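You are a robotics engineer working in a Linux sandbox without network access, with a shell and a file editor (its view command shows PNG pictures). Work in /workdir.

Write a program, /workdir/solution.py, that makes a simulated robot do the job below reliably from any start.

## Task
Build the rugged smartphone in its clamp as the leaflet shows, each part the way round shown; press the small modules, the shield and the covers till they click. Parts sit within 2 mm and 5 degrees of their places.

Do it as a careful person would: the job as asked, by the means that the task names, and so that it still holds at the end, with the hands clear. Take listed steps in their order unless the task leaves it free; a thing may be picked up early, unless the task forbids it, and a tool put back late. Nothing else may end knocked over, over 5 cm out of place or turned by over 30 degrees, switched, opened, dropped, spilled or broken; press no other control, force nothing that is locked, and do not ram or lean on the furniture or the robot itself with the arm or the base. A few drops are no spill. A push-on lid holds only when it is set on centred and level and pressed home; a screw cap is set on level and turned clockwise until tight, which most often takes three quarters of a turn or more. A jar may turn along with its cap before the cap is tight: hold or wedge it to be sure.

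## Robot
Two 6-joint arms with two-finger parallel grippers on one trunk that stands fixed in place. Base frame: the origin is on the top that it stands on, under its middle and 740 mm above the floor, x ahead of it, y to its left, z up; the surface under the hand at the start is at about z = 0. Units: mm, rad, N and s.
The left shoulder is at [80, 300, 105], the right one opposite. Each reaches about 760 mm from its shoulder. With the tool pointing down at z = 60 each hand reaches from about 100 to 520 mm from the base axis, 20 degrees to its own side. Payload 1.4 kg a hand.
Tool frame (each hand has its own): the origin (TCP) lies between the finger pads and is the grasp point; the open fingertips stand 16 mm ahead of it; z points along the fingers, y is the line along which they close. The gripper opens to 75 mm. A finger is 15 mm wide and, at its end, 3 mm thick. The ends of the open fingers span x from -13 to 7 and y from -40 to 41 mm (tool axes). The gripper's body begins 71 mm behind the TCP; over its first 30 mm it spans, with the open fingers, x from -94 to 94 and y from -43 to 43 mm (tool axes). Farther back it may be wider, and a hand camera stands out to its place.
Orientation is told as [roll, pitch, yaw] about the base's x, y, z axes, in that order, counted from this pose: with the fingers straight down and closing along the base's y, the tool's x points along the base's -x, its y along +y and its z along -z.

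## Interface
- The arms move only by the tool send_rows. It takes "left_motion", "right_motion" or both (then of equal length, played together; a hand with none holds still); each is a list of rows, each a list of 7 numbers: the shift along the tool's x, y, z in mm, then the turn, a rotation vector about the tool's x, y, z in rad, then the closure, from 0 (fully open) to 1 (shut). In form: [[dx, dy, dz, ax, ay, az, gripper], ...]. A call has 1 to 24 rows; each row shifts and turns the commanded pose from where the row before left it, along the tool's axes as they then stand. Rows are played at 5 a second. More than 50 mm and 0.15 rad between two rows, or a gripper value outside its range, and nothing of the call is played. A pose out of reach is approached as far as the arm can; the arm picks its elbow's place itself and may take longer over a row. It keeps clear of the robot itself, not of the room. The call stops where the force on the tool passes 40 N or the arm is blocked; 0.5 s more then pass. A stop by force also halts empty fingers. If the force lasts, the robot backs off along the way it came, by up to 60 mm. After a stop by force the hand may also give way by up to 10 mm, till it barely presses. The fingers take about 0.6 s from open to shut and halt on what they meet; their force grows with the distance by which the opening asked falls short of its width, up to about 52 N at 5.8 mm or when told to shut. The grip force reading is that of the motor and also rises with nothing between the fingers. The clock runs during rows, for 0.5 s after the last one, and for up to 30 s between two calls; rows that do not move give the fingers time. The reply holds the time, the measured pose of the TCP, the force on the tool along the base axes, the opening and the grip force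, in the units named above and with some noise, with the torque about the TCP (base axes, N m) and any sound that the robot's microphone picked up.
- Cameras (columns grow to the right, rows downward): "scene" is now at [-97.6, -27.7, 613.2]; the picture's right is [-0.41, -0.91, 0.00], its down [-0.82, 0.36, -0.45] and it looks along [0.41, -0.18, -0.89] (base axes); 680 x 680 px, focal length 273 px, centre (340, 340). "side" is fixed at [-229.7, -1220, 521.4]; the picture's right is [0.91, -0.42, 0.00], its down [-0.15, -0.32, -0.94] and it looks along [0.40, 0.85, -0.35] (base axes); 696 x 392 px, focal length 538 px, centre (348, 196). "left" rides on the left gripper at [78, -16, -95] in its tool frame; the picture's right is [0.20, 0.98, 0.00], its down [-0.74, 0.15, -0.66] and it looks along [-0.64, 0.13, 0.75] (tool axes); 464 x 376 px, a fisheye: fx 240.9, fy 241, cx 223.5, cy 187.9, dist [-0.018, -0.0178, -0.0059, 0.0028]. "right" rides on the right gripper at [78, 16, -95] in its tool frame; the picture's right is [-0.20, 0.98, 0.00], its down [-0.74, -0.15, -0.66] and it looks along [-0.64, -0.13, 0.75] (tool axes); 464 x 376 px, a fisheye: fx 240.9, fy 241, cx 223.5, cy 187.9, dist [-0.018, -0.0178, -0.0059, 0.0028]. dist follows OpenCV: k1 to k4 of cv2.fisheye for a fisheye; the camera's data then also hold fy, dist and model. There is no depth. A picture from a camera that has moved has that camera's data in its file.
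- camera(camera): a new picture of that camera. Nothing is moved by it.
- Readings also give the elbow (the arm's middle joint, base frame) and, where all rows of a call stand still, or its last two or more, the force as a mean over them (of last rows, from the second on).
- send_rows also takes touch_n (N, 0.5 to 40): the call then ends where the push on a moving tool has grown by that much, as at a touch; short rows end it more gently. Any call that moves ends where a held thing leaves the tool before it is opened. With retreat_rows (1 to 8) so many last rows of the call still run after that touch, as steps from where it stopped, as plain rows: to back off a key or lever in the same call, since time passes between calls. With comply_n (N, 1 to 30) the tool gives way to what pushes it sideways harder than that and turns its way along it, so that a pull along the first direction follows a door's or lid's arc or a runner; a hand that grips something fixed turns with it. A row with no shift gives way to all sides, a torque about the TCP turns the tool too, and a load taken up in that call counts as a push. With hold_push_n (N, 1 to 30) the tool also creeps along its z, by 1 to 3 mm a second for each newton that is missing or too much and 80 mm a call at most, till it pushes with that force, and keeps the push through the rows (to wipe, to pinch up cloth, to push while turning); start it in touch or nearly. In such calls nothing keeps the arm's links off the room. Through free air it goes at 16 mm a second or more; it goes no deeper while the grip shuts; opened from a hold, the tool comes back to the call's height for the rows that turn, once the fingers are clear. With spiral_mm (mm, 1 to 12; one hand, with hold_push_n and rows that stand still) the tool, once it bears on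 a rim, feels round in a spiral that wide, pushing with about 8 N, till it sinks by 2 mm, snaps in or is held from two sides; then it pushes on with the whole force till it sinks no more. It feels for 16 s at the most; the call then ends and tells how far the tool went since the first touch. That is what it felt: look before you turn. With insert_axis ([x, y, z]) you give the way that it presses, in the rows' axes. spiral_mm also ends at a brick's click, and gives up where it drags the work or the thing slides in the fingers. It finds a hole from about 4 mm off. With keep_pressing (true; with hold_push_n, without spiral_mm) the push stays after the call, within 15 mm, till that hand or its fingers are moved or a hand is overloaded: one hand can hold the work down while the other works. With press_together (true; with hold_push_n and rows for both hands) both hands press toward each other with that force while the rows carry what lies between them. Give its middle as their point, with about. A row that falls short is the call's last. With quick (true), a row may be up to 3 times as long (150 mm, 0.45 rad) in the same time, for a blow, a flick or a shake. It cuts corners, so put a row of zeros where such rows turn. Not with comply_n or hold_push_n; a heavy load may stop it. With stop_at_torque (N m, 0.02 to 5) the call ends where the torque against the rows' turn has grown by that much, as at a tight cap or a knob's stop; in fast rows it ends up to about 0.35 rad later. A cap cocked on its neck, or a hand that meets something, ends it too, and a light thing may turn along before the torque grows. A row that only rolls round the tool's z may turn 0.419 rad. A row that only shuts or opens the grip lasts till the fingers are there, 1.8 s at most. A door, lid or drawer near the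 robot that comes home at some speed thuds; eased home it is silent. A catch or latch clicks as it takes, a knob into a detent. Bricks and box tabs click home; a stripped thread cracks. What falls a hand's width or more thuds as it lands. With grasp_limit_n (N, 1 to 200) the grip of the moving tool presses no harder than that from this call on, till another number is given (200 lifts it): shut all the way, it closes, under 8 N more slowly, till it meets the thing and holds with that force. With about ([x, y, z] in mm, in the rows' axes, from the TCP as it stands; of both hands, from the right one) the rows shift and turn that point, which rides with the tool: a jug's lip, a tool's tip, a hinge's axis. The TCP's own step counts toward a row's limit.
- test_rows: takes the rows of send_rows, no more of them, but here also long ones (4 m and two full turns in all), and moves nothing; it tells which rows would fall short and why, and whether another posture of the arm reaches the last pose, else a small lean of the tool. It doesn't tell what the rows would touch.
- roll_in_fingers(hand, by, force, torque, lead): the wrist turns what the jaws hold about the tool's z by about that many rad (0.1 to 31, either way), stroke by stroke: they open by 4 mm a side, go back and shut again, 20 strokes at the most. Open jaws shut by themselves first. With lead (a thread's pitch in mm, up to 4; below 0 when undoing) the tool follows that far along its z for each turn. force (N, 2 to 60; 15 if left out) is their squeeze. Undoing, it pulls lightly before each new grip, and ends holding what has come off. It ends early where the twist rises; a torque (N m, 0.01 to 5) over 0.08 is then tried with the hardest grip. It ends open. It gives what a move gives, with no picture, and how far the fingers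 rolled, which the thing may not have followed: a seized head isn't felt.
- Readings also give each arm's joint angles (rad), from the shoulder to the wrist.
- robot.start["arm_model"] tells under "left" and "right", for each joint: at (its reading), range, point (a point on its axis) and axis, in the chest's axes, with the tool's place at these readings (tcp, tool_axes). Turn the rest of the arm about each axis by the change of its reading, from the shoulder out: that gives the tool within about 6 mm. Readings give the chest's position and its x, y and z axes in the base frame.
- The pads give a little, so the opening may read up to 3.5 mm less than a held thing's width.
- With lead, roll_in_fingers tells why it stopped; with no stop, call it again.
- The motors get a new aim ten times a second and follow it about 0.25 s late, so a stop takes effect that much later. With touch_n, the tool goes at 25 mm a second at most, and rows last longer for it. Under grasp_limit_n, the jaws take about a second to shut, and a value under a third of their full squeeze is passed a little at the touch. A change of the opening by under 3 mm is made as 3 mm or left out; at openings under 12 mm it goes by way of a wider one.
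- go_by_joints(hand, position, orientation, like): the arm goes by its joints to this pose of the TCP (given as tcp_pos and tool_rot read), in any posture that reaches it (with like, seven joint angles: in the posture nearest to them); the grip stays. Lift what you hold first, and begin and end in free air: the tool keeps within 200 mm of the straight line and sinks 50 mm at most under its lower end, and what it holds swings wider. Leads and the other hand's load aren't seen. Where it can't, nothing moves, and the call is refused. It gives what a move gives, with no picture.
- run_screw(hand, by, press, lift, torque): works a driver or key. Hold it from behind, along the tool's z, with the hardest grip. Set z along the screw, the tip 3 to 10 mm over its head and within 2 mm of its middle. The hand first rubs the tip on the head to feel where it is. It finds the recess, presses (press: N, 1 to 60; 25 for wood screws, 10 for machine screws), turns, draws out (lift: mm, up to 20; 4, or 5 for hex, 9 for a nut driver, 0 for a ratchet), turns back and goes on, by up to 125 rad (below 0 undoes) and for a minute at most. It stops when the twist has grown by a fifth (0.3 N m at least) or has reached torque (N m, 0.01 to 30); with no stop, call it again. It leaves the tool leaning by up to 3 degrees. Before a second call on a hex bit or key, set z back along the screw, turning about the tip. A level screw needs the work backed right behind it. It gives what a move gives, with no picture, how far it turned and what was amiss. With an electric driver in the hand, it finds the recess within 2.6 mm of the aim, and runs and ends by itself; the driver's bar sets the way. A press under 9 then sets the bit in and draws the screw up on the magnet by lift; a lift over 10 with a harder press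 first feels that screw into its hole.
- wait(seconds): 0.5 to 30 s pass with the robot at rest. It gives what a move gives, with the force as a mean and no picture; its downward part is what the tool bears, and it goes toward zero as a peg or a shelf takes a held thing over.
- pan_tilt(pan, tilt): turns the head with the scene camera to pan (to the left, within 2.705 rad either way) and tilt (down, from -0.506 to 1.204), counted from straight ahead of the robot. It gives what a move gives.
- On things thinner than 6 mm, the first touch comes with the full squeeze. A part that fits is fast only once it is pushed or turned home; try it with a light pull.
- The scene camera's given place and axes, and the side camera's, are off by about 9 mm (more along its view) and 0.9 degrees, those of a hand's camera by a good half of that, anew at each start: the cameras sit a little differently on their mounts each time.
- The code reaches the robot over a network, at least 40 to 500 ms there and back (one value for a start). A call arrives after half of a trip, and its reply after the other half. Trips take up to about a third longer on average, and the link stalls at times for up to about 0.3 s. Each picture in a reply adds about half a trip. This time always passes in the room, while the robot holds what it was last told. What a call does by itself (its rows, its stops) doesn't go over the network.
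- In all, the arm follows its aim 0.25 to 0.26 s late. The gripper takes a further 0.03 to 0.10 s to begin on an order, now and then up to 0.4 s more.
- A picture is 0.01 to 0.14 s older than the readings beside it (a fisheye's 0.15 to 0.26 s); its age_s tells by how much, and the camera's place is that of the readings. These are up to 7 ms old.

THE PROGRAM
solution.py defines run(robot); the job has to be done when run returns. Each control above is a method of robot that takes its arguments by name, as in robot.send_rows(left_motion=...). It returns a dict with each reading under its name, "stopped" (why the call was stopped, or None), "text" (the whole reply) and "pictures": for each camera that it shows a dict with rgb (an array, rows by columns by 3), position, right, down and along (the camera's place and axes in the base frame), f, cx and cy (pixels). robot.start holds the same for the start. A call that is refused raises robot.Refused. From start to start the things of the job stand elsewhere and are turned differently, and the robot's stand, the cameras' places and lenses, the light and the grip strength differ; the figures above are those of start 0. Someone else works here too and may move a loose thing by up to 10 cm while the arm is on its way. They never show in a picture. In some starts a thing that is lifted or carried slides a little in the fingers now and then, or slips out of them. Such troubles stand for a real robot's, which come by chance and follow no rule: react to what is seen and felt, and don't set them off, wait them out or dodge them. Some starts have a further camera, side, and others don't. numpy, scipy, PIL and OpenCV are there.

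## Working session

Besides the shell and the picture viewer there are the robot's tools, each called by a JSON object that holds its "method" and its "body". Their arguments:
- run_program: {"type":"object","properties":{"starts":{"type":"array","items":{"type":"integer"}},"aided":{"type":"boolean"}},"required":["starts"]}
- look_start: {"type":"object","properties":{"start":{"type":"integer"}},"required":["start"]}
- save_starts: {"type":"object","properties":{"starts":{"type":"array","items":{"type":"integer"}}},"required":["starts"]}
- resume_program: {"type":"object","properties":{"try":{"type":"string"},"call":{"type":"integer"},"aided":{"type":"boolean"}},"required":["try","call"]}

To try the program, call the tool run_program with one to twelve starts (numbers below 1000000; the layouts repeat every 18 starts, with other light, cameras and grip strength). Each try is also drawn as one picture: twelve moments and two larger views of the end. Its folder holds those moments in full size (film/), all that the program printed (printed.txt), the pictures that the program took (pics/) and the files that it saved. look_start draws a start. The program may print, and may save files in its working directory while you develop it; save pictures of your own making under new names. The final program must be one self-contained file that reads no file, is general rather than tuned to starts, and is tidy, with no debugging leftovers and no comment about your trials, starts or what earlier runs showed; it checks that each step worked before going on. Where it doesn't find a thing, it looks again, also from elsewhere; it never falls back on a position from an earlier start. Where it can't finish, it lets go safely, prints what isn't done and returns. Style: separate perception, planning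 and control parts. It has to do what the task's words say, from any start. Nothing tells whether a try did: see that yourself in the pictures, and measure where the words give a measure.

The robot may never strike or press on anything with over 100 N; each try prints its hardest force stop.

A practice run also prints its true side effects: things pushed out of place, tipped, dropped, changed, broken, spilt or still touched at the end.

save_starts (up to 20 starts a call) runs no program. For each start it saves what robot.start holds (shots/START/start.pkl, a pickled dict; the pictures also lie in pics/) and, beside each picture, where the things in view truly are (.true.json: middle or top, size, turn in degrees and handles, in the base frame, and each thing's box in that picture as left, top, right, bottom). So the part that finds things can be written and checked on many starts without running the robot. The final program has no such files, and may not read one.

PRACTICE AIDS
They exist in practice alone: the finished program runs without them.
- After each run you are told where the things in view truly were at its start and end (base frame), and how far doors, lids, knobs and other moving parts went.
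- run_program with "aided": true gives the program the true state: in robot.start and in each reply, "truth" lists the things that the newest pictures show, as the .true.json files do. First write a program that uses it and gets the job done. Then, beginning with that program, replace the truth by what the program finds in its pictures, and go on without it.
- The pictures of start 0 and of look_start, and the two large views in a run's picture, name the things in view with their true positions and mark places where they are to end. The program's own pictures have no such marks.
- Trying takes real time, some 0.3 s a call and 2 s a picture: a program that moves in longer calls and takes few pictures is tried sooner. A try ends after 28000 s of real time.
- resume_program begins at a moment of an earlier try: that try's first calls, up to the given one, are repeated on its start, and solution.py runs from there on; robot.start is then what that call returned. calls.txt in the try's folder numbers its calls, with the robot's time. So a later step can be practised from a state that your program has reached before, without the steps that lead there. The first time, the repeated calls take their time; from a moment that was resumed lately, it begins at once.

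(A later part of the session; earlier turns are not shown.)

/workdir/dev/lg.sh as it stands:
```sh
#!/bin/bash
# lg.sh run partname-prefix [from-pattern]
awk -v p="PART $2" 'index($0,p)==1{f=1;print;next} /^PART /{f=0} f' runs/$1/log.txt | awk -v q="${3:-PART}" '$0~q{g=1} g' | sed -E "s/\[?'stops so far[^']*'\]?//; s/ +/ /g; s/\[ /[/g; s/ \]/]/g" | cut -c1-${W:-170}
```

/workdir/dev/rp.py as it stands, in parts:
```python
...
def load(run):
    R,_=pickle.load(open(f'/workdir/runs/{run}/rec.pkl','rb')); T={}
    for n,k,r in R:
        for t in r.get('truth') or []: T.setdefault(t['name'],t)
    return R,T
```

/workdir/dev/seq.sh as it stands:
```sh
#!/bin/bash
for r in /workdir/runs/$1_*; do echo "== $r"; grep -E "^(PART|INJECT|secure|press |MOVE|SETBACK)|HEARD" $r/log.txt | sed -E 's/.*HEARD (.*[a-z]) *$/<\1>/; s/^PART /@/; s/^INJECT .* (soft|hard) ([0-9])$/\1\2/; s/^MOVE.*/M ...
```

View /workdir/pics/m1.png

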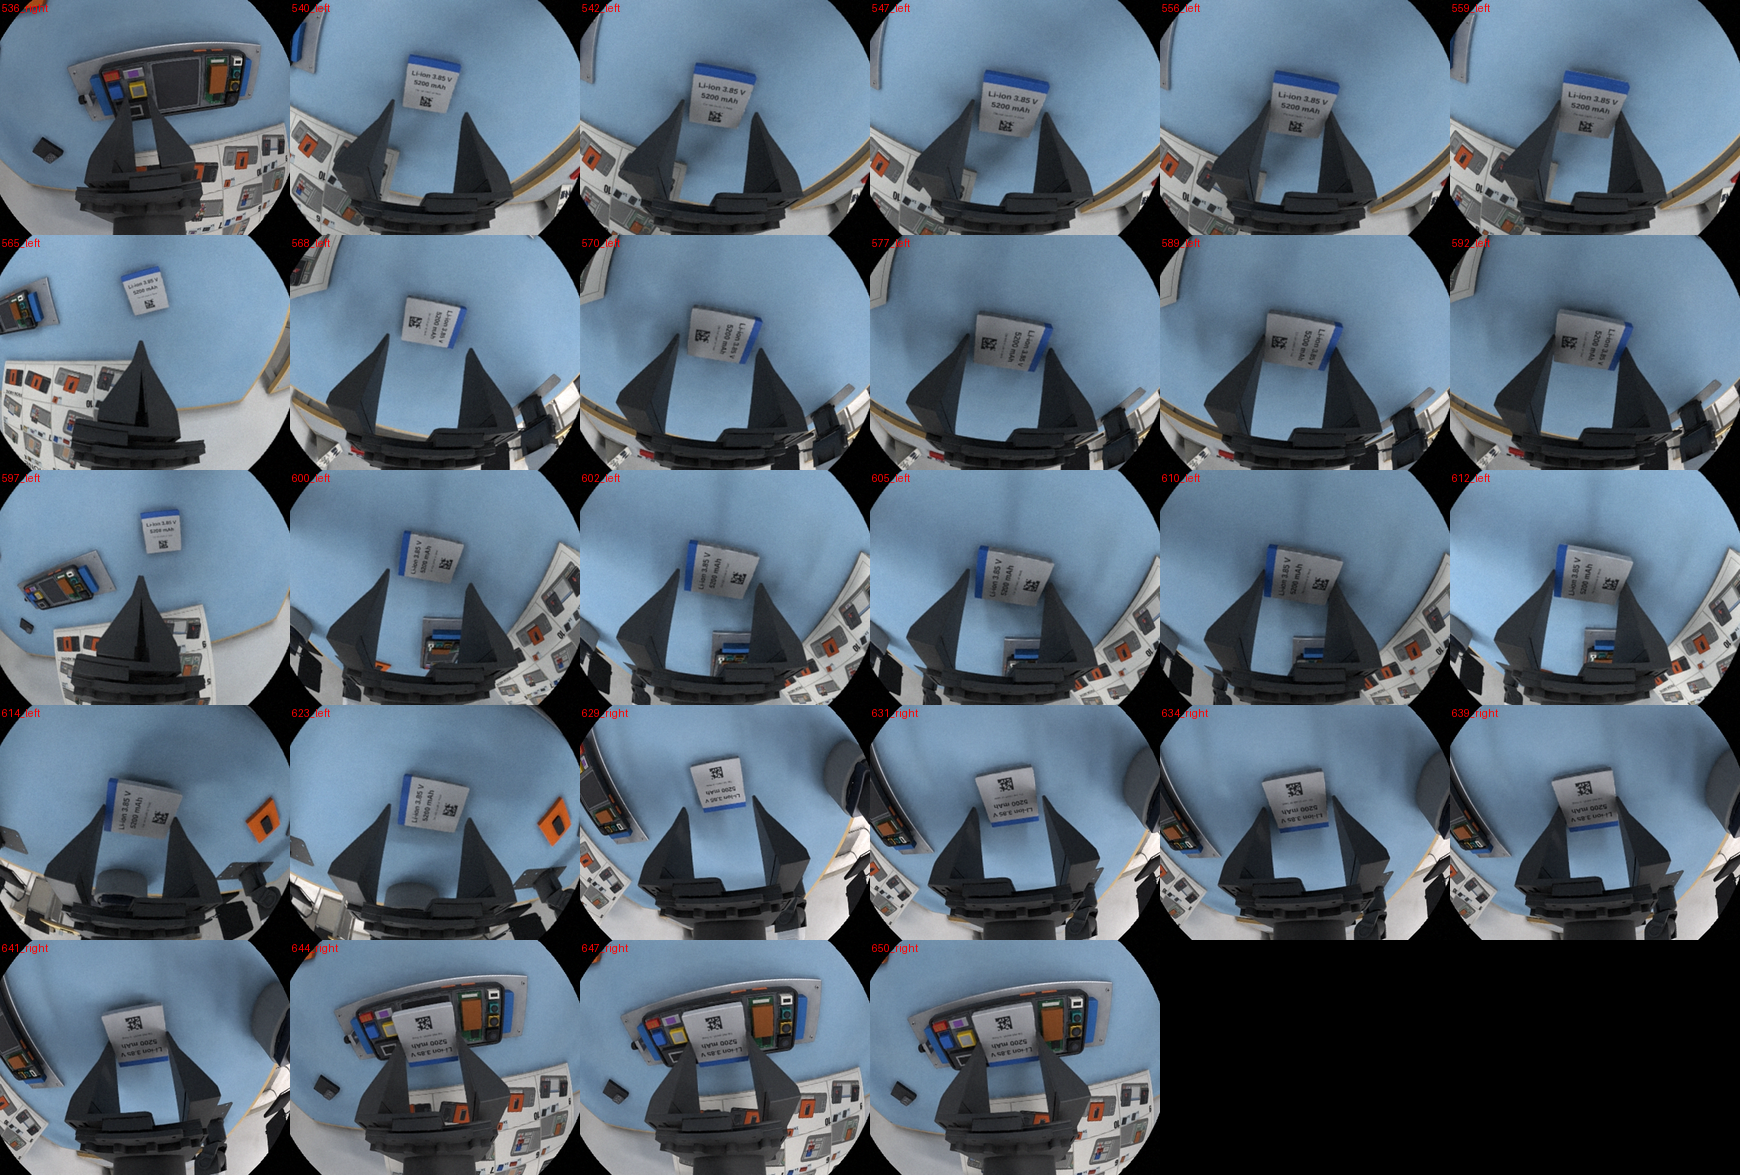

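{"method": "run_program", "body": {"starts": [3000,3001,3002,3003,3004,3005,3006,3007,3008,3009,3010,3011]}}

```text
start 3000: the program ran to its end; ended at 1058 s after 709 calls; force stops 0; side effects: none; picture: runs/056_start3000/film.png
truly, at the start (base frame, mm): green main board middle [514.0, 233.0, 4.0], turned -159.0 degrees; silver battery middle [125.0, 184.0, 5.0], turned 142.0 degrees; large black camera middle [395.0, 168.0, 4.0], turned -108.0 degrees; gold camera middle [137.0, 34.0, 4.0], turned -140.0 degrees; small teal camera middle [398.0, -202.0, 4.0], turned -179.0 degrees; white earpiece middle [419.0, 312.0, 4.0], turned 138.0 degrees; loudspeaker middle [391.0, -467.0, 4.0], turned 144.0 degrees; blue charging module middle [388.0, 123.0, 4.0], turned -41.0 degrees; yellow card reader middle [259.0, -77.0, 3.0], turned 167.0 degrees; silver buzzer middle [470.0, 22.0, 3.0], turned -164.0 degrees; red headphone jack middle [149.0, -31.0, 4.0], turned 15.0 degrees; black camera cover middle [342.0, -236.0, 7.0], turned -11.0 degrees; grey speaker cover middle [328.0, -361.0, 7.0], turned 123.0 degrees; orange battery door middle [516.0, -353.0, 7.0], turned 118.0 degrees; copper shield middle [255.0, 80.0, 3.0], turned 72.0 degrees; leaflet middle [624.0, -50.0, 133.0], turned -90.0 degrees
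truly, at the end (base frame, mm): green main board middle [375.0, -7.0, 22.0], turned -90.0 degrees; silver battery middle [375.0, -53.0, 23.0], turned -90.0 degrees; large black camera middle [398.0, 18.0, 23.0], turned 90.0 degrees; gold camera middle [378.0, 18.0, 23.0], turned -90.0 degrees; small teal camera middle [362.0, 18.0, 23.0], turned 90.0 degrees; white earpiece middle [347.0, 18.0, 22.0], turned 90.0 degrees; loudspeaker middle [395.0, -106.0, 22.0], turned 90.0 degrees; blue charging module middle [368.0, -120.0, 22.0], turned 90.0 degrees; yellow card reader middle [370.0, -96.0, 21.0], turned 90.0 degrees; silver buzzer middle [349.0, -97.0, 21.0], turned -91.0 degrees; red headphone jack middle [348.0, -119.0, 22.0], turned 89.0 degrees; black camera cover middle [375.0, 4.0, 28.0], turned -90.0 degrees; grey speaker cover middle [375.0, -107.0, 28.0], turned -90.0 degrees; orange battery door middle [375.0, -53.0, 28.0], turned -90.0 degrees; copper shield middle [368.0, -7.0, 24.0], turned 90.0 degrees
The phone is built.
calls 710 pics 175 cpu 258

start 3001: the program ran to its end; ended at 1429 s after 827 calls; force stops 0; side effects: none; picture: runs/056_start3001/film.png
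truly, at the start (base frame, mm): green main board middle [233.0, -7.0, 4.0], turned 169.0 degrees; silver battery middle [395.0, 163.0, 5.0], turned 17.0 degrees; large black camera middle [58.0, 63.0, 4.0], turned 116.0 degrees; gold camera middle [239.0, -90.0, 4.0], turned -76.0 degrees; small teal camera middle [152.0, -76.0, 4.0], turned -82.0 degrees; white earpiece middle [424.0, 77.0, 4.0], turned 46.0 degrees; loudspeaker middle [193.0, -365.0, 4.0], turned -139.0 degrees; blue charging module middle [209.0, -139.0, 4.0], turned 25.0 degrees; yellow card reader middle [236.0, -271.0, 3.0], turned -159.0 degrees; silver buzzer middle [432.0, -28.0, 3.0], turned -5.0 degrees; red headphone jack middle [78.0, -166.0, 4.0], turned 164.0 degrees; black camera cover middle [366.0, -213.0, 7.0], turned -42.0 degrees; grey speaker cover middle [323.0, -403.0, 7.0], turned 106.0 degrees; orange battery door middle [454.0, -367.0, 7.0], turned -122.0 degrees; copper shield middle [404.0, 271.0, 3.0], turned -7.0 degrees; leaflet middle [564.0, 28.0, 133.0], turned -91.0 degrees
truly, at the end (base frame, mm): green main board middle [325.0, 43.0, 22.0], turned -90.0 degrees; silver battery middle [325.0, -3.0, 23.0], turned -90.0 degrees; large black camera middle [348.0, 68.0, 23.0], turned 90.0 degrees; loudspeaker middle [345.0, -56.0, 22.0], turned -90.0 degrees; blue charging module middle [318.0, -70.0, 22.0], turned 90.0 degrees; yellow card reader middle [320.0, -46.0, 21.0], turned 91.0 degrees; silver buzzer middle [299.0, -47.0, 21.0], turned 90.0 degrees; red headphone jack middle [298.0, -69.0, 22.0], turned -90.0 degrees; black camera cover middle [325.0, 54.0, 28.0], turned -90.0 degrees; grey speaker cover middle [325.0, -57.0, 28.0], turned -90.0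 degrees; orange battery door middle [325.0, -3.0, 28.0], turned -90.0 degrees; copper shield middle [318.0, 43.0, 24.0], turned -90.0 degrees
The phone is built.
calls 828 pics 195 cpu 286

start 3002: the program ran to its end; ended at 1500 s after 914 calls; force stops 0; side effects: none; picture: runs/056_start3002/film.png
truly, at the start (base frame, mm): green main board middle [397.0, 30.0, 4.0], turned 8.0 degrees; silver battery middle [233.0, 367.0, 5.0], turned 161.0 degrees; large black camera middle [185.0, 271.0, 4.0], turned 96.0 degrees; gold camera middle [82.0, 2.0, 4.0], turned 108.0 degrees; small teal camera middle [189.0, 174.0, 4.0], turned 103.0 degrees; white earpiece middle [259.0, 104.0, 4.0], turned 125.0 degrees; loudspeaker middle [108.0, 111.0, 4.0], turned 36.0 degrees; blue charging module middle [367.0, 200.0, 4.0], turned 135.0 degrees; yellow card reader middle [275.0, -100.0, 3.0], turned 98.0 degrees; silver buzzer middle [118.0, 53.0, 3.0], turned -8.0 degrees; red headphone jack middle [417.0, 86.0, 4.0], turned 160.0 degrees; black camera cover middle [486.0, -256.0, 7.0], turned -42.0 degrees; grey speaker cover middle [116.0, -161.0, 7.0], turned 107.0 degrees; orange battery door middle [342.0, -279.0, 7.0], turned -10.0 degrees; copper shield middle [241.0, 223.0, 3.0], turned -120.0 degrees; leaflet middle [574.0, 50.0, 133.0], turned -90.0 degrees
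truly, at the end (base frame, mm): green main board middle [325.0, 93.0, 22.0], turned -90.0 degrees; silver battery middle [325.0, 47.0, 23.0], turned -90.0 degrees; large black camera middle [348.0, 118.0, 23.0], turned -90.0 degrees; gold camera middle [328.0, 118.0, 23.0], turned 180.0 degrees; small teal camera middle [312.0, 118.0, 23.0], turned 90.0 degrees; white earpiece middle [297.0, 118.0, 22.0], turned -91.0 degrees; blue charging module middle [318.0, -20.0, 22.0], turned 90.0 degrees; yellow card reader middle [320.0, 4.0, 21.0], turned 0.0 degrees; red headphone jack middle [298.0, -19.0, 22.0], turned 90.0 degrees; black camera cover middle [325.0, 104.0, 28.0], turned -90.0 degrees; grey speaker cover middle [325.0, -7.0, 28.0], turned -90.0 degrees; orange battery door middle [325.0, 47.0, 28.0], turned 90.0 degrees; copper shield middle [318.0, 93.0, 24.0], turned -90.0 degrees
Setback: no good grip on the white earpiece.
Setback: the grey speaker cover is not where it was.
Setback: the orange battery door did not go in.
The phone is built.
calls 915 pics 226 cpu 260

start 3003: the program ran to its end; ended at 1106 s after 686 calls; force stops 0; side effects: none; picture: runs/056_start3003/film.png
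truly, at the start (base frame, mm): green main board middle [233.0, 362.0, 4.0], turned -147.0 degrees; silver battery middle [423.0, 425.0, 5.0], turned 102.0 degrees; large black camera middle [241.0, -39.0, 4.0], turned 166.0 degrees; gold camera middle [400.0, 308.0, 4.0], turned -69.0 degrees; small teal camera middle [147.0, 180.0, 4.0], turned 64.0 degrees; white earpiece middle [331.0, 190.0, 4.0], turned 120.0 degrees; loudspeaker middle [234.0, -183.0, 4.0], turned -132.0 degrees; blue charging module middle [408.0, 209.0, 4.0], turned -103.0 degrees; yellow card reader middle [292.0, 178.0, 3.0], turned 55.0 degrees; silver buzzer middle [433.0, -118.0, 3.0], turned 137.0 degrees; red headphone jack middle [168.0, 137.0, 4.0], turned 147.0 degrees; black camera cover middle [338.0, -177.0, 7.0], turned 158.0 degrees; grey speaker cover middle [216.0, 75.0, 7.0], turned 74.0 degrees; orange battery door middle [474.0, -248.0, 7.0], turned 119.0 degrees; copper shield middle [193.0, 183.0, 3.0], turned -107.0 degrees; leaflet middle [611.0, 90.0, 133.0], turned -92.0 degrees
truly, at the end (base frame, mm): green main board middle [375.0, 93.0, 22.0], turned -90.0 degrees; silver battery middle [375.0, 47.0, 23.0], turned -90.0 degrees; large black camera middle [398.0, 118.0, 23.0], turned 180.0 degrees; gold camera middle [378.0, 118.0, 23.0], turned 179.0 degrees; small teal camera middle [362.0, 118.0, 23.0], turned 0.0 degrees; white earpiece middle [347.0, 118.0, 22.0], turned 90.0 degrees; blue charging module middle [368.0, -20.0, 22.0], turned 89.0 degrees; yellow card reader middle [370.0, 4.0, 21.0], turned -1.0 degrees; silver buzzer middle [349.0, 3.0, 21.0], turned -90.0 degrees; red headphone jack middle [348.0, -19.0, 22.0], turned -90.0 degrees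; black camera cover middle [375.0, 104.0, 28.0], turned -90.0 degrees; grey speaker cover middle [375.0, -7.0, 28.0], turned -90.0 degrees; orange battery door middle [375.0, 47.0, 28.0], turned -91.0 degrees; copper shield middle [368.0, 93.0, 24.0], turned -90.0 degrees
The phone is built.
calls 687 pics 179 cpu 226

start 3004: the program ran to its end; ended at 1688 s after 1054 calls; force stops 0; side effects: none; picture: runs/056_start3004/film.png
truly, at the start (base frame, mm): green main board middle [212.0, 320.0, 4.0], turned -9.0 degrees; silver battery middle [288.0, -19.0, 5.0], turned -94.0 degrees; large black camera middle [303.0, 148.0, 4.0], turned 142.0 degrees; gold camera middle [280.0, 88.0, 4.0], turned -90.0 degrees; small teal camera middle [212.0, -51.0, 4.0], turned 10.0 degrees; white earpiece middle [456.0, -195.0, 4.0], turned -122.0 degrees; loudspeaker middle [462.0, 26.0, 4.0], turned 19.0 degrees; blue charging module middle [579.0, -309.0, 4.0], turned 35.0 degrees; yellow card reader middle [461.0, -123.0, 3.0], turned 111.0 degrees; silver buzzer middle [232.0, -383.0, 3.0], turned 69.0 degrees; red headphone jack middle [133.0, 201.0, 4.0], turned 21.0 degrees; black camera cover middle [214.0, -283.0, 7.0], turned -9.0 degrees; grey speaker cover middle [337.0, -236.0, 7.0], turned -146.0 degrees; orange battery door middle [372.0, -450.0, 7.0], turned 148.0 degrees; copper shield middle [478.0, 265.0, 3.0], turned 63.0 degrees; leaflet middle [624.0, -50.0, 133.0], turned -90.0 degrees
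truly, at the end (base frame, mm): green main board middle [375.0, -7.0, 22.0], turned -90.0 degrees; silver battery middle [375.0, -53.0, 23.0], turned -90.0 degrees; large black camera middle [398.0, 18.0, 23.0], turned -1.0 degrees; gold camera middle [378.0, 18.0, 23.0], turned 0.0 degrees; small teal camera middle [362.0, 18.0, 23.0], turned 0.0 degrees; white earpiece middle [347.0, 18.0, 22.0], turned -89.0 degrees; loudspeaker middle [395.0, -106.0, 22.0], turned -89.0 degrees; blue charging module middle [368.0, -120.0, 22.0], turned 91.0 degrees; yellow card reader middle [370.0, -96.0, 21.0], turned 0.0 degrees; silver buzzer middle [349.0, -97.0, 21.0], turned 90.0 degrees; red headphone jack middle [348.0, -119.0, 22.0], turned 90.0 degrees; black camera cover middle [375.0, 4.0, 28.0], turned -90.0 degrees; grey speaker cover middle [375.0, -107.0, 28.0], turned -90.0 degrees; orange battery door middle [375.0, -53.0, 28.0], turned -90.0 degrees; copper shield middle [368.0, -7.0, 24.0], turned 90.0 degrees
Setback: the blue charging module did not go in.
Setback: the blue charging module did not go in.
Setback: the yellow card reader did not go in.
The phone is built.
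calls 1054 pics 252 cpu 355

start 3005: the program ran to its end; ended at 1276 s after 838 calls; force stops 0; side effects: none; picture: runs/056_start3005/film.png
truly, at the start (base frame, mm): green main board middle [294.0, 186.0, 4.0], turned -144.0 degrees; silver battery middle [197.0, 377.0, 5.0], turned 135.0 degrees; large black camera middle [424.0, 209.0, 4.0], turned 70.0 degrees; gold camera middle [384.0, 270.0, 4.0], turned 137.0 degrees; small teal camera middle [464.0, -54.0, 4.0], turned 178.0 degrees; white earpiece middle [468.0, 77.0, 4.0], turned 102.0 degrees; loudspeaker middle [377.0, -149.0, 4.0], turned 5.0 degrees; blue charging module middle [207.0, 194.0, 4.0], turned -18.0 degrees; yellow card reader middle [382.0, -103.0, 3.0], turned -45.0 degrees; silver buzzer middle [461.0, -246.0, 3.0], turned -5.0 degrees; red headphone jack middle [294.0, -33.0, 4.0], turned -58.0 degrees; black camera cover middle [253.0, -321.0, 7.0], turned -63.0 degrees; grey speaker cover middle [254.0, -118.0, 7.0], turned -109.0 degrees; orange battery door middle [387.0, -316.0, 7.0], turned 26.0 degrees; copper shield middle [412.0, 371.0, 3.0], turned -81.0 degrees; leaflet middle [592.0, 59.0, 133.0], turned -88.0 degrees
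truly, at the end (base frame, mm): green main board middle [375.0, 93.0, 22.0], turned -90.0 degrees; silver battery middle [375.0, 47.0, 23.0], turned -90.0 degrees; large black camera middle [398.0, 118.0, 23.0], turned -90.0 degrees; gold camera middle [378.0, 118.0, 23.0], turned 180.0 degrees; small teal camera middle [362.0, 118.0, 23.0], turned -180.0 degrees; loudspeaker middle [395.0, -6.0, 22.0], turned -90.0 degrees; blue charging module middle [368.0, -20.0, 22.0], turned -90.0 degrees; yellow card reader middle [370.0, 4.0, 21.0], turned -180.0 degrees; silver buzzer middle [349.0, 3.0, 21.0], turned 90.0 degrees; red headphone jack middle [348.0, -19.0, 22.0], turned 90.0 degrees; black camera cover middle [375.0, 104.0, 28.0], turned -90.0 degrees; grey speaker cover middle [375.0, -7.0, 28.0], turned -90.0 degrees; orange battery door middle [375.0, 47.0, 28.0], turned -90.0 degrees; copper shield middle [368.0, 93.0, 24.0], turned -90.0 degrees
Setback: the silver battery slipped out of the fingers.
The phone is built.
calls 839 pics 207 cpu 260

start 3006: the program ran to its end; ended at 1828 s after 1066 calls; force stops 0; side effects: none; picture: runs/056_start3006/film.png
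truly, at the start (base frame, mm): green main board middle [193.0, 18.0, 4.0], turned 5.0 degrees; silver battery middle [109.0, 69.0, 5.0], turned 41.0 degrees; large black camera middle [351.0, -106.0, 4.0], turned -136.0 degrees; gold camera middle [322.0, 42.0, 4.0], turned 40.0 degrees; small teal camera middle [164.0, -233.0, 4.0], turned -169.0 degrees; white earpiece middle [374.0, -7.0, 4.0], turned -77.0 degrees; loudspeaker middle [355.0, -204.0, 4.0], turned -64.0 degrees; blue charging module middle [355.0, -276.0, 4.0], turned -103.0 degrees; yellow card reader middle [244.0, -436.0, 3.0], turned -24.0 degrees; silver buzzer middle [186.0, -473.0, 3.0], turned 51.0 degrees; red headphone jack middle [187.0, -87.0, 4.0], turned -59.0 degrees; black camera cover middle [378.0, -391.0, 7.0], turned 180.0 degrees; grey speaker cover middle [278.0, -334.0, 7.0], turned -164.0 degrees; orange battery door middle [174.0, -348.0, 7.0], turned 157.0 degrees; copper shield middle [172.0, 164.0, 3.0], turned 75.0 degrees; leaflet middle [511.0, -123.0, 133.0], turned -91.0 degrees
truly, at the end (base frame, mm): green main board middle [275.0, -57.0, 22.0], turned -90.0 degrees; silver battery middle [275.0, -103.0, 23.0], turned -90.0 degrees; large black camera middle [298.0, -32.0, 23.0], turned 180.0 degrees; gold camera middle [278.0, -32.0, 23.0], turned -180.0 degrees; small teal camera middle [262.0, -32.0, 22.0], turned 91.0 degrees; white earpiece middle [247.0, -32.0, 22.0], turned -91.0 degrees; loudspeaker middle [295.0, -156.0, 22.0], turned -90.0 degrees; blue charging module middle [268.0, -170.0, 22.0], turned 89.0 degrees; yellow card reader middle [270.0, -146.0, 21.0], turned -90.0 degrees; red headphone jack middle [248.0, -169.0, 22.0], turned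 90.0 degrees; black camera cover middle [275.0, -46.0, 28.0], turned -90.0 degrees; grey speaker cover middle [275.0, -157.0, 28.0], turned -90.0 degrees; orange battery door middle [275.0, -103.0, 28.0], turned 90.0 degrees; copper shield middle [268.0, -57.0, 24.0], turned 90.0 degrees; leaflet middle [511.0, -123.0, 133.0], turned -91.0 degrees
Setback: no good grip on the large black camera.
Setback: the large black camera is not where it was.
Setback: the gold camera is not where it was.
Setback: the grey speaker cover did not go in.
Not done: a part near the small teal camera came loose and was not heard to click again.
calls 1067 pics 255 cpu 341

start 3007: the program ran to its end; ended at 1264 s after 873 calls; force stops 0; side effects: none; picture: runs/056_start3007/film.png
truly, at the start (base frame, mm): green main board middle [128.0, 168.0, 4.0], turned 86.0 degrees; silver battery middle [303.0, 325.0, 5.0], turned 86.0 degrees; large black camera middle [377.0, 208.0, 4.0], turned -62.0 degrees; gold camera middle [219.0, 167.0, 4.0], turned 7.0 degrees; small teal camera middle [385.0, 63.0, 4.0], turned 86.0 degrees; white earpiece middle [298.0, 137.0, 4.0], turned 38.0 degrees; loudspeaker middle [179.0, 75.0, 4.0], turned 15.0 degrees; blue charging module middle [272.0, -253.0, 4.0], turned -155.0 degrees; yellow card reader middle [220.0, -312.0, 3.0], turned -167.0 degrees; silver buzzer middle [170.0, -59.0, 3.0], turned 61.0 degrees; red headphone jack middle [359.0, 23.0, 4.0], turned 16.0 degrees; black camera cover middle [311.0, -165.0, 7.0], turned 8.0 degrees; grey speaker cover middle [324.0, -372.0, 7.0], turned 87.0 degrees; orange battery door middle [187.0, -231.0, 7.0], turned 131.0 degrees; copper shield middle [199.0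, 293.0, 3.0], turned 34.0 degrees; leaflet middle [524.0, 0.0, 133.0], turned -90.0 degrees
truly, at the end (base frame, mm): green main board middle [275.0, 43.0, 22.0], turned -90.0 degrees; silver battery middle [275.0, -3.0, 23.0], turned -90.0 degrees; large black camera middle [298.0, 68.0, 23.0], turned -90.0 degrees; gold camera middle [278.0, 68.0, 23.0], turned 90.0 degrees; small teal camera middle [262.0, 68.0, 23.0], turned 90.0 degrees; white earpiece middle [247.0, 68.0, 22.0], turned 89.0 degrees; loudspeaker middle [295.0, -56.0, 22.0], turned -90.0 degrees; blue charging module middle [268.0, -70.0, 22.0], turned -90.0 degrees; yellow card reader middle [270.0, -46.0, 21.0], turned 90.0 degrees; silver buzzer middle [249.0, -47.0, 21.0], turned 90.0 degrees; red headphone jack middle [248.0, -69.0, 22.0], turned -90.0 degrees; black camera cover middle [275.0, 54.0, 28.0], turned -90.0 degrees; grey speaker cover middle [275.0, -57.0, 28.0], turned -90.0 degrees; orange battery door middle [275.0, -3.0, 28.0], turned -90.0 degrees; copper shield middle [268.0, 43.0, 24.0], turned -90.0 degrees
Not done: a part near the orange battery door came loose and was not heard to click again.
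calls 874 pics 197 cpu 272

start 3008: the program ran to its end; ended at 1288 s after 804 calls; force stops 0; side effects: none; picture: runs/056_start3008/film.png
truly, at the start (base frame, mm): green main board middle [306.0, 23.0, 4.0], turned -35.0 degrees; silver battery middle [378.0, 258.0, 5.0], turned 152.0 degrees; large black camera middle [427.0, 456.0, 4.0], turned 39.0 degrees; gold camera middle [435.0, 54.0, 4.0], turned -167.0 degrees; small teal camera middle [219.0, 19.0, 4.0], turned -147.0 degrees; white earpiece middle [227.0, 457.0, 4.0], turned 57.0 degrees; loudspeaker middle [447.0, 108.0, 4.0], turned 142.0 degrees; blue charging module middle [370.0, -94.0, 4.0], turned -178.0 degrees; yellow card reader middle [440.0, -36.0, 3.0], turned -139.0 degrees; silver buzzer middle [221.0, 102.0, 3.0], turned 122.0 degrees; red headphone jack middle [306.0, 215.0, 4.0], turned 79.0 degrees; black camera cover middle [186.0, -127.0, 7.0], turned 48.0 degrees; grey speaker cover middle [378.0, -183.0, 7.0], turned -151.0 degrees; orange battery door middle [411.0, -294.0, 7.0], turned -153.0 degrees; copper shield middle [259.0, 219.0, 3.0], turned -20.0 degrees; leaflet middle [600.0, -20.0, 133.0], turned -92.0 degrees
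truly, at the end (base frame, mm): green main board middle [375.0, 93.0, 22.0], turned -90.0 degrees; silver battery middle [375.0, 47.0, 23.0], turned -90.0 degrees; large black camera middle [398.0, 118.0, 23.0], turned 179.0 degrees; gold camera middle [378.0, 118.0, 23.0], turned 179.0 degrees; small teal camera middle [362.0, 118.0, 23.0], turned -180.0 degrees; white earpiece middle [347.0, 118.0, 22.0], turned -91.0 degrees; loudspeaker middle [395.0, -6.0, 22.0], turned -90.0 degrees; yellow card reader middle [370.0, 4.0, 21.0], turned 90.0 degrees; silver buzzer middle [349.0, 3.0, 21.0], turned 90.0 degrees; red headphone jack middle [348.0, -19.0, 22.0], turned 90.0 degrees; black camera cover middle [375.0, 104.0, 28.0], turned -90.0 degrees; grey speaker cover middle [375.0, -7.0, 28.0], turned -90.0 degrees; orange battery door middle [375.0, 47.0, 28.0], turned 90.0 degrees; copper shield middle [368.0, 93.0, 24.0], turned -90.0 degrees
Setback: the green main board slipped out of the fingers.
Setback: no good grip on the green main board.
The phone is built.
calls 805 pics 188 cpu 262

start 3009: the program ran to its end; ended at 1833 s after 1227 calls; force stops 0; side effects: none; picture: runs/056_start3009/film.png
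truly, at the start (base frame, mm): green main board middle [514.0, 317.0, 4.0], turned 96.0 degrees; silver battery middle [192.0, 316.0, 5.0], turned 25.0 degrees; large black camera middle [171.0, 51.0, 4.0], turned -134.0 degrees; gold camera middle [279.0, 176.0, 4.0], turned 75.0 degrees; small teal camera middle [347.0, 210.0, 4.0], turned -114.0 degrees; white earpiece middle [443.0, -44.0, 4.0], turned -134.0 degrees; loudspeaker middle [487.0, -295.0, 4.0], turned -160.0 degrees; blue charging module middle [465.0, 123.0, 4.0], turned 169.0 degrees; yellow card reader middle [452.0, -7.0, 3.0], turned -104.0 degrees; silver buzzer middle [465.0, -89.0, 3.0], turned 179.0 degrees; red headphone jack middle [293.0, 306.0, 4.0], turned 41.0 degrees; black camera cover middle [311.0, -327.0, 7.0], turned 62.0 degrees; grey speaker cover middle [192.0, -179.0, 7.0], turned -36.0 degrees; orange battery door middle [381.0, -176.0, 7.0], turned -24.0 degrees; copper shield middle [363.0, 266.0, 3.0], turned -39.0 degrees; leaflet middle [615.0, 31.0, 133.0], turned -89.0 degrees
truly, at the end (base frame, mm): green main board middle [375.0, 93.0, 22.0], turned -90.0 degrees; large black camera middle [398.0, 118.0, 23.0], turned 90.0 degrees; gold camera middle [378.0, 118.0, 23.0], turned 0.0 degrees; white earpiece middle [347.0, 118.0, 22.0], turned -90.0 degrees; loudspeaker middle [395.0, -6.0, 22.0], turned 90.0 degrees; blue charging module middle [368.0, -20.0, 22.0], turned 90.0 degrees; yellow card reader middle [370.0, 4.0, 21.0], turned 180.0 degrees; silver buzzer middle [349.0, 3.0, 21.0], turned -90.0 degrees; black camera cover middle [375.0, 104.0, 28.0], turned -90.0 degrees; grey speaker cover middle [375.0, -7.0, 28.0], turned -90.0 degrees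; orange battery door middle [375.0, 47.0, 28.0], turned -91.0 degrees; copper shield middle [368.0, 93.0, 24.0], turned -90.0 degrees
Setback: the silver buzzer did not go in.
Setback: the silver battery slipped out of the fingers.
Setback: the orange battery door did not go in.
Setback: the orange battery door did not go in.
Setback: the orange battery door did not go in.
The phone is built.
calls 1228 pics 294 cpu 374

start 3010: the program ran to its end; ended at 1609 s after 978 calls; force stops 0; side effects: none; picture: runs/056_start3010/film.png
truly, at the start (base frame, mm): green main board middle [253.0, 162.0, 4.0], turned 46.0 degrees; silver battery middle [376.0, 225.0, 5.0], turned 105.0 degrees; large black camera middle [225.0, 97.0, 4.0], turned -171.0 degrees; gold camera middle [482.0, 27.0, 4.0], turned 28.0 degrees; small teal camera middle [224.0, 316.0, 4.0], turned 154.0 degrees; white earpiece middle [467.0, 163.0, 4.0], turned -58.0 degrees; loudspeaker middle [390.0, -232.0, 4.0], turned 153.0 degrees; blue charging module middle [415.0, -187.0, 4.0], turned -98.0 degrees; yellow card reader middle [502.0, -212.0, 3.0], turned 102.0 degrees; silver buzzer middle [275.0, -25.0, 3.0], turned -161.0 degrees; red headphone jack middle [364.0, 163.0, 4.0], turned 131.0 degrees; black camera cover middle [484.0, -318.0, 7.0], turned -151.0 degrees; grey speaker cover middle [236.0, -320.0, 7.0], turned -54.0 degrees; orange battery door middle [202.0, -198.0, 7.0], turned -25.0 degrees; copper shield middle [339.0, 112.0, 3.0], turned -89.0 degrees; leaflet middle [607.0, 26.0, 133.0], turned -90.0 degrees
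truly, at the end (base frame, mm): green main board middle [375.0, -7.0, 22.0], turned -90.0 degrees; silver battery middle [375.0, -53.0, 23.0], turned -90.0 degrees; large black camera middle [398.0, 18.0, 23.0], turned 90.0 degrees; gold camera middle [378.0, 18.0, 23.0], turned 89.0 degrees; small teal camera middle [362.0, 18.0, 23.0], turned -1.0 degrees; white earpiece middle [347.0, 18.0, 22.0], turned -90.0 degrees; loudspeaker middle [395.0, -106.0, 22.0], turned 90.0 degrees; blue charging module middle [368.0, -120.0, 22.0], turned -90.0 degrees; yellow card reader middle [370.0, -96.0, 21.0], turned 0.0 degrees; silver buzzer middle [349.0, -97.0, 21.0], turned -90.0 degrees; red headphone jack middle [348.0, -119.0, 22.0], turned -90.0 degrees; black camera cover middle [375.0, 4.0, 28.0], turned -90.0 degrees; grey speaker cover middle [375.0, -107.0, 28.0], turned -90.0 degrees; orange battery door middle [375.0, -53.0, 28.0], turned 90.0 degrees; copper shield middle [368.0, -7.0, 24.0], turned -90.0 degrees
Setback: the large black camera did not go in.
Setback: the silver battery slipped out of the fingers.
Setback: the grey speaker cover did not go in.
The phone is built.
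calls 979 pics 241 cpu 260

start 3011: the program ran to its end; ended at 1254 s after 829 calls; force stops 0; side effects: none; picture: runs/056_start3011/film.png
truly, at the start (base frame, mm): green main board middle [282.0, 366.0, 4.0], turned 103.0 degrees; silver battery middle [337.0, 502.0, 5.0], turned -130.0 degrees; large black camera middle [127.0, 163.0, 4.0], turned 102.0 degrees; gold camera middle [167.0, 192.0, 4.0], turned 34.0 degrees; small teal camera middle [429.0, 232.0, 4.0], turned 173.0 degrees; loudspeaker middle [206.0, -215.0, 4.0], turned 161.0 degrees; blue charging module middle [153.0, -214.0, 4.0], turned 69.0 degrees; yellow card reader middle [198.0, -162.0, 3.0], turned 98.0 degrees; silver buzzer middle [251.0, 136.0, 3.0], turned -176.0 degrees; red headphone jack middle [375.0, 261.0, 4.0], turned -44.0 degrees; black camera cover middle [313.0, -147.0, 7.0], turned -74.0 degrees; grey speaker cover middle [64.0, 108.0, 7.0], turned 0.0 degrees; orange battery door middle [223.0, -48.0, 7.0], turned 165.0 degrees; copper shield middle [388.0, 67.0, 3.0], turned 10.0 degrees; leaflet middle [562.0, 24.0, 133.0], turned -91.0 degrees
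truly, at the end (base frame, mm): green main board middle [325.0, 143.0, 22.0], turned -90.0 degrees; silver battery middle [325.0, 97.0, 23.0], turned -90.0 degrees; large black camera middle [348.0, 168.0, 23.0], turned 0.0 degrees; gold camera middle [328.0, 168.0, 23.0], turned 0.0 degrees; loudspeaker middle [345.0, 44.0, 22.0], turned 91.0 degrees; blue charging module middle [318.0, 30.0, 22.0], turned 90.0 degrees; yellow card reader middle [320.0, 54.0, 21.0], turned 0.0 degrees; silver buzzer middle [299.0, 53.0, 21.0], turned 90.0 degrees; black camera cover middle [325.0, 154.0, 28.0], turned -90.0 degrees; grey speaker cover middle [325.0, 43.0, 28.0], turned -90.0 degrees; orange battery door middle [325.0, 97.0, 28.0], turned -90.0 degrees; copper shield middle [318.0, 143.0, 24.0], turned -90.0 degrees
The phone is built.
calls 830 pics 210 cpu 288
```

```bash
cd /workdir && dev/seq.sh 056 | awk '/^==/{p=($0~/3006|3007/)} p'; W=200 dev/lg.sh 056_start3007 "orange" | grep -v -E "^ *fit|taken" | cut -c1-150 | awk 'NR<400' | grep -n -E "HEARD|MOVE|press|secure|bear|pre |post|misfit|final|SETBACK"
```

```text
== /workdir/runs/056_start3006

large black camera M <snap> 
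small teal camera M <snap> <pop> S(small) p 0.00 S(small) p 0.00 S(large) p 0.00 
large black camera M !grip M !where it M <pop> <snap> S(small) p 0.00 S(small) p 0.00 S(large) p 0.00 
large black camera M <pop> <snap> 
white earpiece M <snap> 
gold camera M !where it M <snap> 
green main board M 
copper shield M <snap> 
red headphone jack M <snap> 
blue charging module M p 0.00 <snap> 
loudspeaker M <snap> 
silver buzzer M <snap> 
yellow card reader M <snap> 
silver battery M 
black camera cover M <snap> 
grey speaker cover M !go in M <snap> 
orange battery door M <snap> 
== /workdir/runs/056_start3007

large black camera M <snap> 
small teal camera M <snap> 
white earpiece M <snap> 
gold camera M <snap> 
green main board M M 
copper shield M <snap> 
red headphone jack M <snap> 
blue charging module M <snap> 
loudspeaker M <snap> 
silver buzzer M <snap> 
yellow card reader M <snap> 
silver battery M 
black camera cover M <snap> 
grey speaker cover M <snap> 
orange battery door M <pop> <snap> S(orange) p 0.00 S(orange) p 0.00 S(grey) p 0.00 S(black) p -0.12 S(copper) p -0.62 S(orange) p 0.00 S(orange) p 0.00 S(grey) p 0.00 S(black) p -0.12 S(copper) p -0.62 
3:MOVE orange battery door (right y 0) 0.00 place
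33:pre [-0.22 0.1 9.75 -0.11 0.15 -0.35]
37:post [0.78 -0.55 0.84 -0.85 0.19 -0.55] -0.40
38:misfit orange battery door 1.16 0.84 0.88 
39:bear
51: r t1006.5 n1 [-1.25 -0.21 -16.89] tip [274.2 -5.34 43.35] F (3.70 6.00 0.10) gap 42.80 HEARD pop 
66:pre [0.19 -0.4 10.03 -0.14 -0.04 -0.18]
67: r t1034.3 n2 [0. 0. 0.] spiral_mm tip [273.7 -5.14 32.45] F (0.10 -0.30 1.00) gap 42.80 STOP it sank and bears again, or is held from two sides; the 
69:post [1.22 -0.25 2.72 0.19 0.62 -0.16] -1.12
70:misfit orange battery door 1.34 2.72 0.65 
71:bear
73: r t1037.8 n2 [1.17 -0.27 13.95] tip [273.93 -4.92 27.88] F (2.10 3.50 12.50) gap 42.80 HEARD snap 
76:misfit orange battery door 1.54 -0.96 1.16 
80:final [1.15 -0.18 -1.12 -0.36 1.49 -0.6]
81:misfit orange battery door 1.57 -1.12 1.54 
82:secure orange battery door
83:press (right y 0) 0.00
88:bear
102:misfit orange battery door 1.18 -0.98 1.22 
103:secure orange battery door
104:press (right x 3) 0.00
110:bear
124:misfit orange battery door 0.16 -0.01 0.64 
125:secure grey speaker cover
126:press (right x 1) 0.00
132:bear
145:misfit grey speaker cover 0.43 0.08 0.98 
146:secure black camera cover
147:press (right x 1) -0.12
153:bear
170:misfit black camera cover 0.70 0.01 0.86 
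171:secure copper shield
172:press (right x 1) -0.62
179:bear
192:misfit copper shield 0.35 -0.03 1.05 
193:secure orange battery door
194:press (right x 3) 0.00
199:bear
214:misfit orange battery door 0.61 0.67 0.38 
215:secure orange battery door
216:press (right y 0) 0.00
226:bear
240:misfit orange battery door 0.53 0.38 0.98 
241:secure grey speaker cover
242:press (right y 2) 0.00
248:bear
260:misfit grey speaker cover 0.31 0.54 0.94 
261:secure black camera cover
262:press (right y 2) -0.12
272:bear
289:misfit black camera cover 0.39 0.24 0.55 
290:secure copper shield
291:press (right y 2) -0.62
297:bear
308:misfit copper shield 0.35 -0.03 1.05 
```

```bash
cd /workdir && W=200 dev/lg.sh 056_start3007 "orange" | grep -v -E "^ *fit|taken" | cut -c1-170 | sed -n 28,80p; python - <<'E'
import pickle
REC,V=pickle.load(open('/workdir/runs/056_start3007/rec.pkl','rb'))
for i,(n,k,r) in enumerate(REC):
    if r.get('heard') and r['t']>940: print(i,n,r['t'],r['heard'], '|', r['text'][-300:].replace('\n',' / '))
E
```

```text
 r t969.4 n1 [-0.25 -0.62 -1.21] tip [272.94 -6.68 38.55] F (-0.20 0.40 -0.90) gap 42.80 
 r t970.2 n1 [-0.25 -0.5 -1.06] tip [273.46 -5.92 40.11] F (-1.20 0.10 -0.40) gap 42.80 
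look right orange battery door #631
 r t971.7 n1 [0.94 -0.72 0.11] tip [273.37 -5.34 39.98] F (-0.50 0.10 -0.80) gap 42.80 
 r t972.5 n1 [0.67 -0.34 0.13] tip [273.71 -6.34 39.56] F (1.50 3.20 0.30) gap 42.80 
pre [-0.22 0.1 9.75 -0.11 0.15 -0.35]
 r t990.7 n2 [0. 0. 0.] spiral_mm tip [274.74 -5.33 29.06] F (-2.20 -4.20 8.20) gap 42.80 
 r t991.7 n2 [-0.16 0.09 -6.5] tip [274.79 -5.2 29.7] F (-2.40 -3.70 5.40) gap 42.80 
look right orange battery door #637
post [0.78 -0.55 0.84 -0.85 0.19 -0.55] -0.40
misfit orange battery door 1.16 0.84 0.88 
bear
 r t994.1 n2 [0.39 -0.06 13.99] tip [273.99 -5.16 29.79] F (1.90 2.90 8.20) gap 42.80 
 r t995.1 n2 [0.39 -0.06 13.99] tip [273.94 -5.18 29.1] F (1.50 4.40 13.00) gap 42.80 
 r t996.1 n2 [0.39 -0.06 13.99] tip [274.12 -5.07 28.21] F (-1.00 -0.70 19.90) gap 42.80 
 r t997.1 n2 [0.39 -0.06 13.87] tip [274.08 -5.55 27.02] F (0.40 0.90 26.90) gap 42.80 
 r t997.9 n1 [0.14 -0.02 5.12] tip [273.29 -6.47 26.04] F (0.40 0.80 27.90) gap 42.80 
 r t998.7 n1 [0.11 -0.02 4.] tip [273.19 -6.6 25.86] F (0.40 0.40 29.70) gap 42.80 
 r t999.5 n1 [0.11 -0.02 4.] tip [272.46 -6.26 24.42] F (0.60 -1.50 29.40) gap 42.80 
 r t1000.3 n1 [0.11 -0.02 4.] tip [272.3 -6.34 22.66] F (0.00 -0.60 32.50) gap 42.80 
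 r t1002.5 n8 [-1.03 0.15 -36.86] tip [273.46 -4.51 28.11] F (-3.60 -4.00 13.90) gap 42.80 
 r t1003.7 n3 [-0.38 0.05 -13.62] tip [273.71 -4.51 29.06] F (-2.80 -5.20 7.70) gap 42.80 
 r t1004.7 n2 [-0.16 0.02 -5.87] tip [273.73 -4.63 29.19] F (-3.40 -4.70 5.30) gap 42.80 
 r t1006.5 n1 [-1.25 -0.21 -16.89] tip [274.2 -5.34 43.35] F (3.70 6.00 0.10) gap 42.80 HEARD pop 
look right orange battery door #651
room 2.30 71.73
 r t1008.2 n1 [0.63 -0.47 -3.83] tip [272.13 -5.72 46.64] F (0.00 0.80 0.20) gap 42.80 
 r t1009.0 n1 [0.58 -1.44 0.27] tip [274.31 -6.85 46.51] F (-4.30 -4.00 -1.90) gap 42.80 
look right orange battery door #654
 r t1010.8 n1 [0.63 0.56 6.47] tip [274.74 -5.71 43.87] F (-1.70 -1.70 0.30) gap 42.80 
 r t1011.5 n1 [0.53 0.73 2.84] tip [273.65 -7.24 39.32] F (-3.20 -3.90 -0.80) gap 42.80 
 r t1012.4 n1 [-0.52 -0.02 -0.61] tip [274.26 -6.17 38.14] F (0.60 0.90 -0.90) gap 42.80 
 r t1013.2 n1 [0.05 0.3 -1.29] tip [273.44 -6.48 38.6] F (-2.30 -5.10 -2.00) gap 42.80 
 r t1014.0 n1 [-0.07 -0.21 -1.01] tip [273.93 -6. 40.68] F (3.30 6.10 1.20) gap 42.80 
look right orange battery door #660
 r t1015.4 n1 [0.27 0.66 0.92] tip [273.95 -6.89 40.88] F (0.80 0.20 -0.90) gap 42.80 
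 r t1016.2 n1 [-0.37 0.1 0.88] tip [273.96 -7.04 40.9] F (-0.10 -0.80 0.60) gap 42.80 
 r t1017.0 n1 [-0.39 0.08 0.72] tip [274.19 -6.07 39.82] F (1.30 1.20 0.70) gap 42.80 
pre [0.19 -0.4 10.03 -0.14 -0.04 -0.18]
 r t1034.3 n2 [0. 0. 0.] spiral_mm tip [273.7 -5.14 32.45] F (0.10 -0.30 1.00) gap 42.80 STOP it sank and bears again, or is held from two sides; the comm 
look right orange battery door #666
post [1.22 -0.25 2.72 0.19 0.62 -0.16] -1.12
misfit orange battery door 1.34 2.72 0.65 
bear
 r t1036.8 n2 [1.17 -0.27 13.95] tip [274.32 -4.99 29.55] F (2.60 4.30 7.30) gap 42.80 
 r t1037.8 n2 [1.17 -0.27 13.95] tip [273.93 -4.92 27.88] F (2.10 3.50 12.50) gap 42.80 HEARD snap 
 r t1039.0 n3 [-1. 0.22 -11.83] tip [273.97 -4.75 28.24] F (-0.40 -2.10 3.80) gap 42.80 
look right orange battery door #671
misfit orange battery door 1.54 -0.96 1.16 
 r t1041.4 n1 [0. 0. 0.] tip [275.08 -4.44 30.12] F (-0.50 0.00 0.60) gap 46.80 
 r t1042.4 n2 [-3.21 -0.72 -21.41] tip [274.76 -5.24 47.92] F (-0.50 -2.50 -1.90) gap 46.80 
look right orange battery door #674
final [1.15 -0.18 -1.12 -0.36 1.49 -0.6]
650 send_rows 1006.5 pop | t angles: [1.009, 0.483, 0.0, 1.468, 1.143, 1.56, -0.539] / right_elbow: [136.1, -179.1, 339.1] / right joints allow a turn about the tool's z of: [2.618, -1.571] / chest position: [0.1, -0.1, 105.0] / chest axes: [[1.0, 0.0, 0.0], [0.0, 1.0, 0.0], [0.0, 0.0, 1.0]] / head pan, tilt: [-0.035, 1.019] / heard: pop
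668 send_rows 1037.8 snap |  [0.986, 0.459, 0.0, 1.559, 1.044, 1.508, -0.564] / right_elbow: [136.0, -186.2, 342.0] / right joints allow a turn about the tool's z of: [2.793, -1.396] / chest position: [0.1, -0.1, 105.0] / chest axes: [[1.0, 0.0, 0.0001], [0.0, 1.0, 0.0], [-0.0001, 0.0, 1.0]] / head pan, tilt: [-0.035, 1.019] / heard: snap
```

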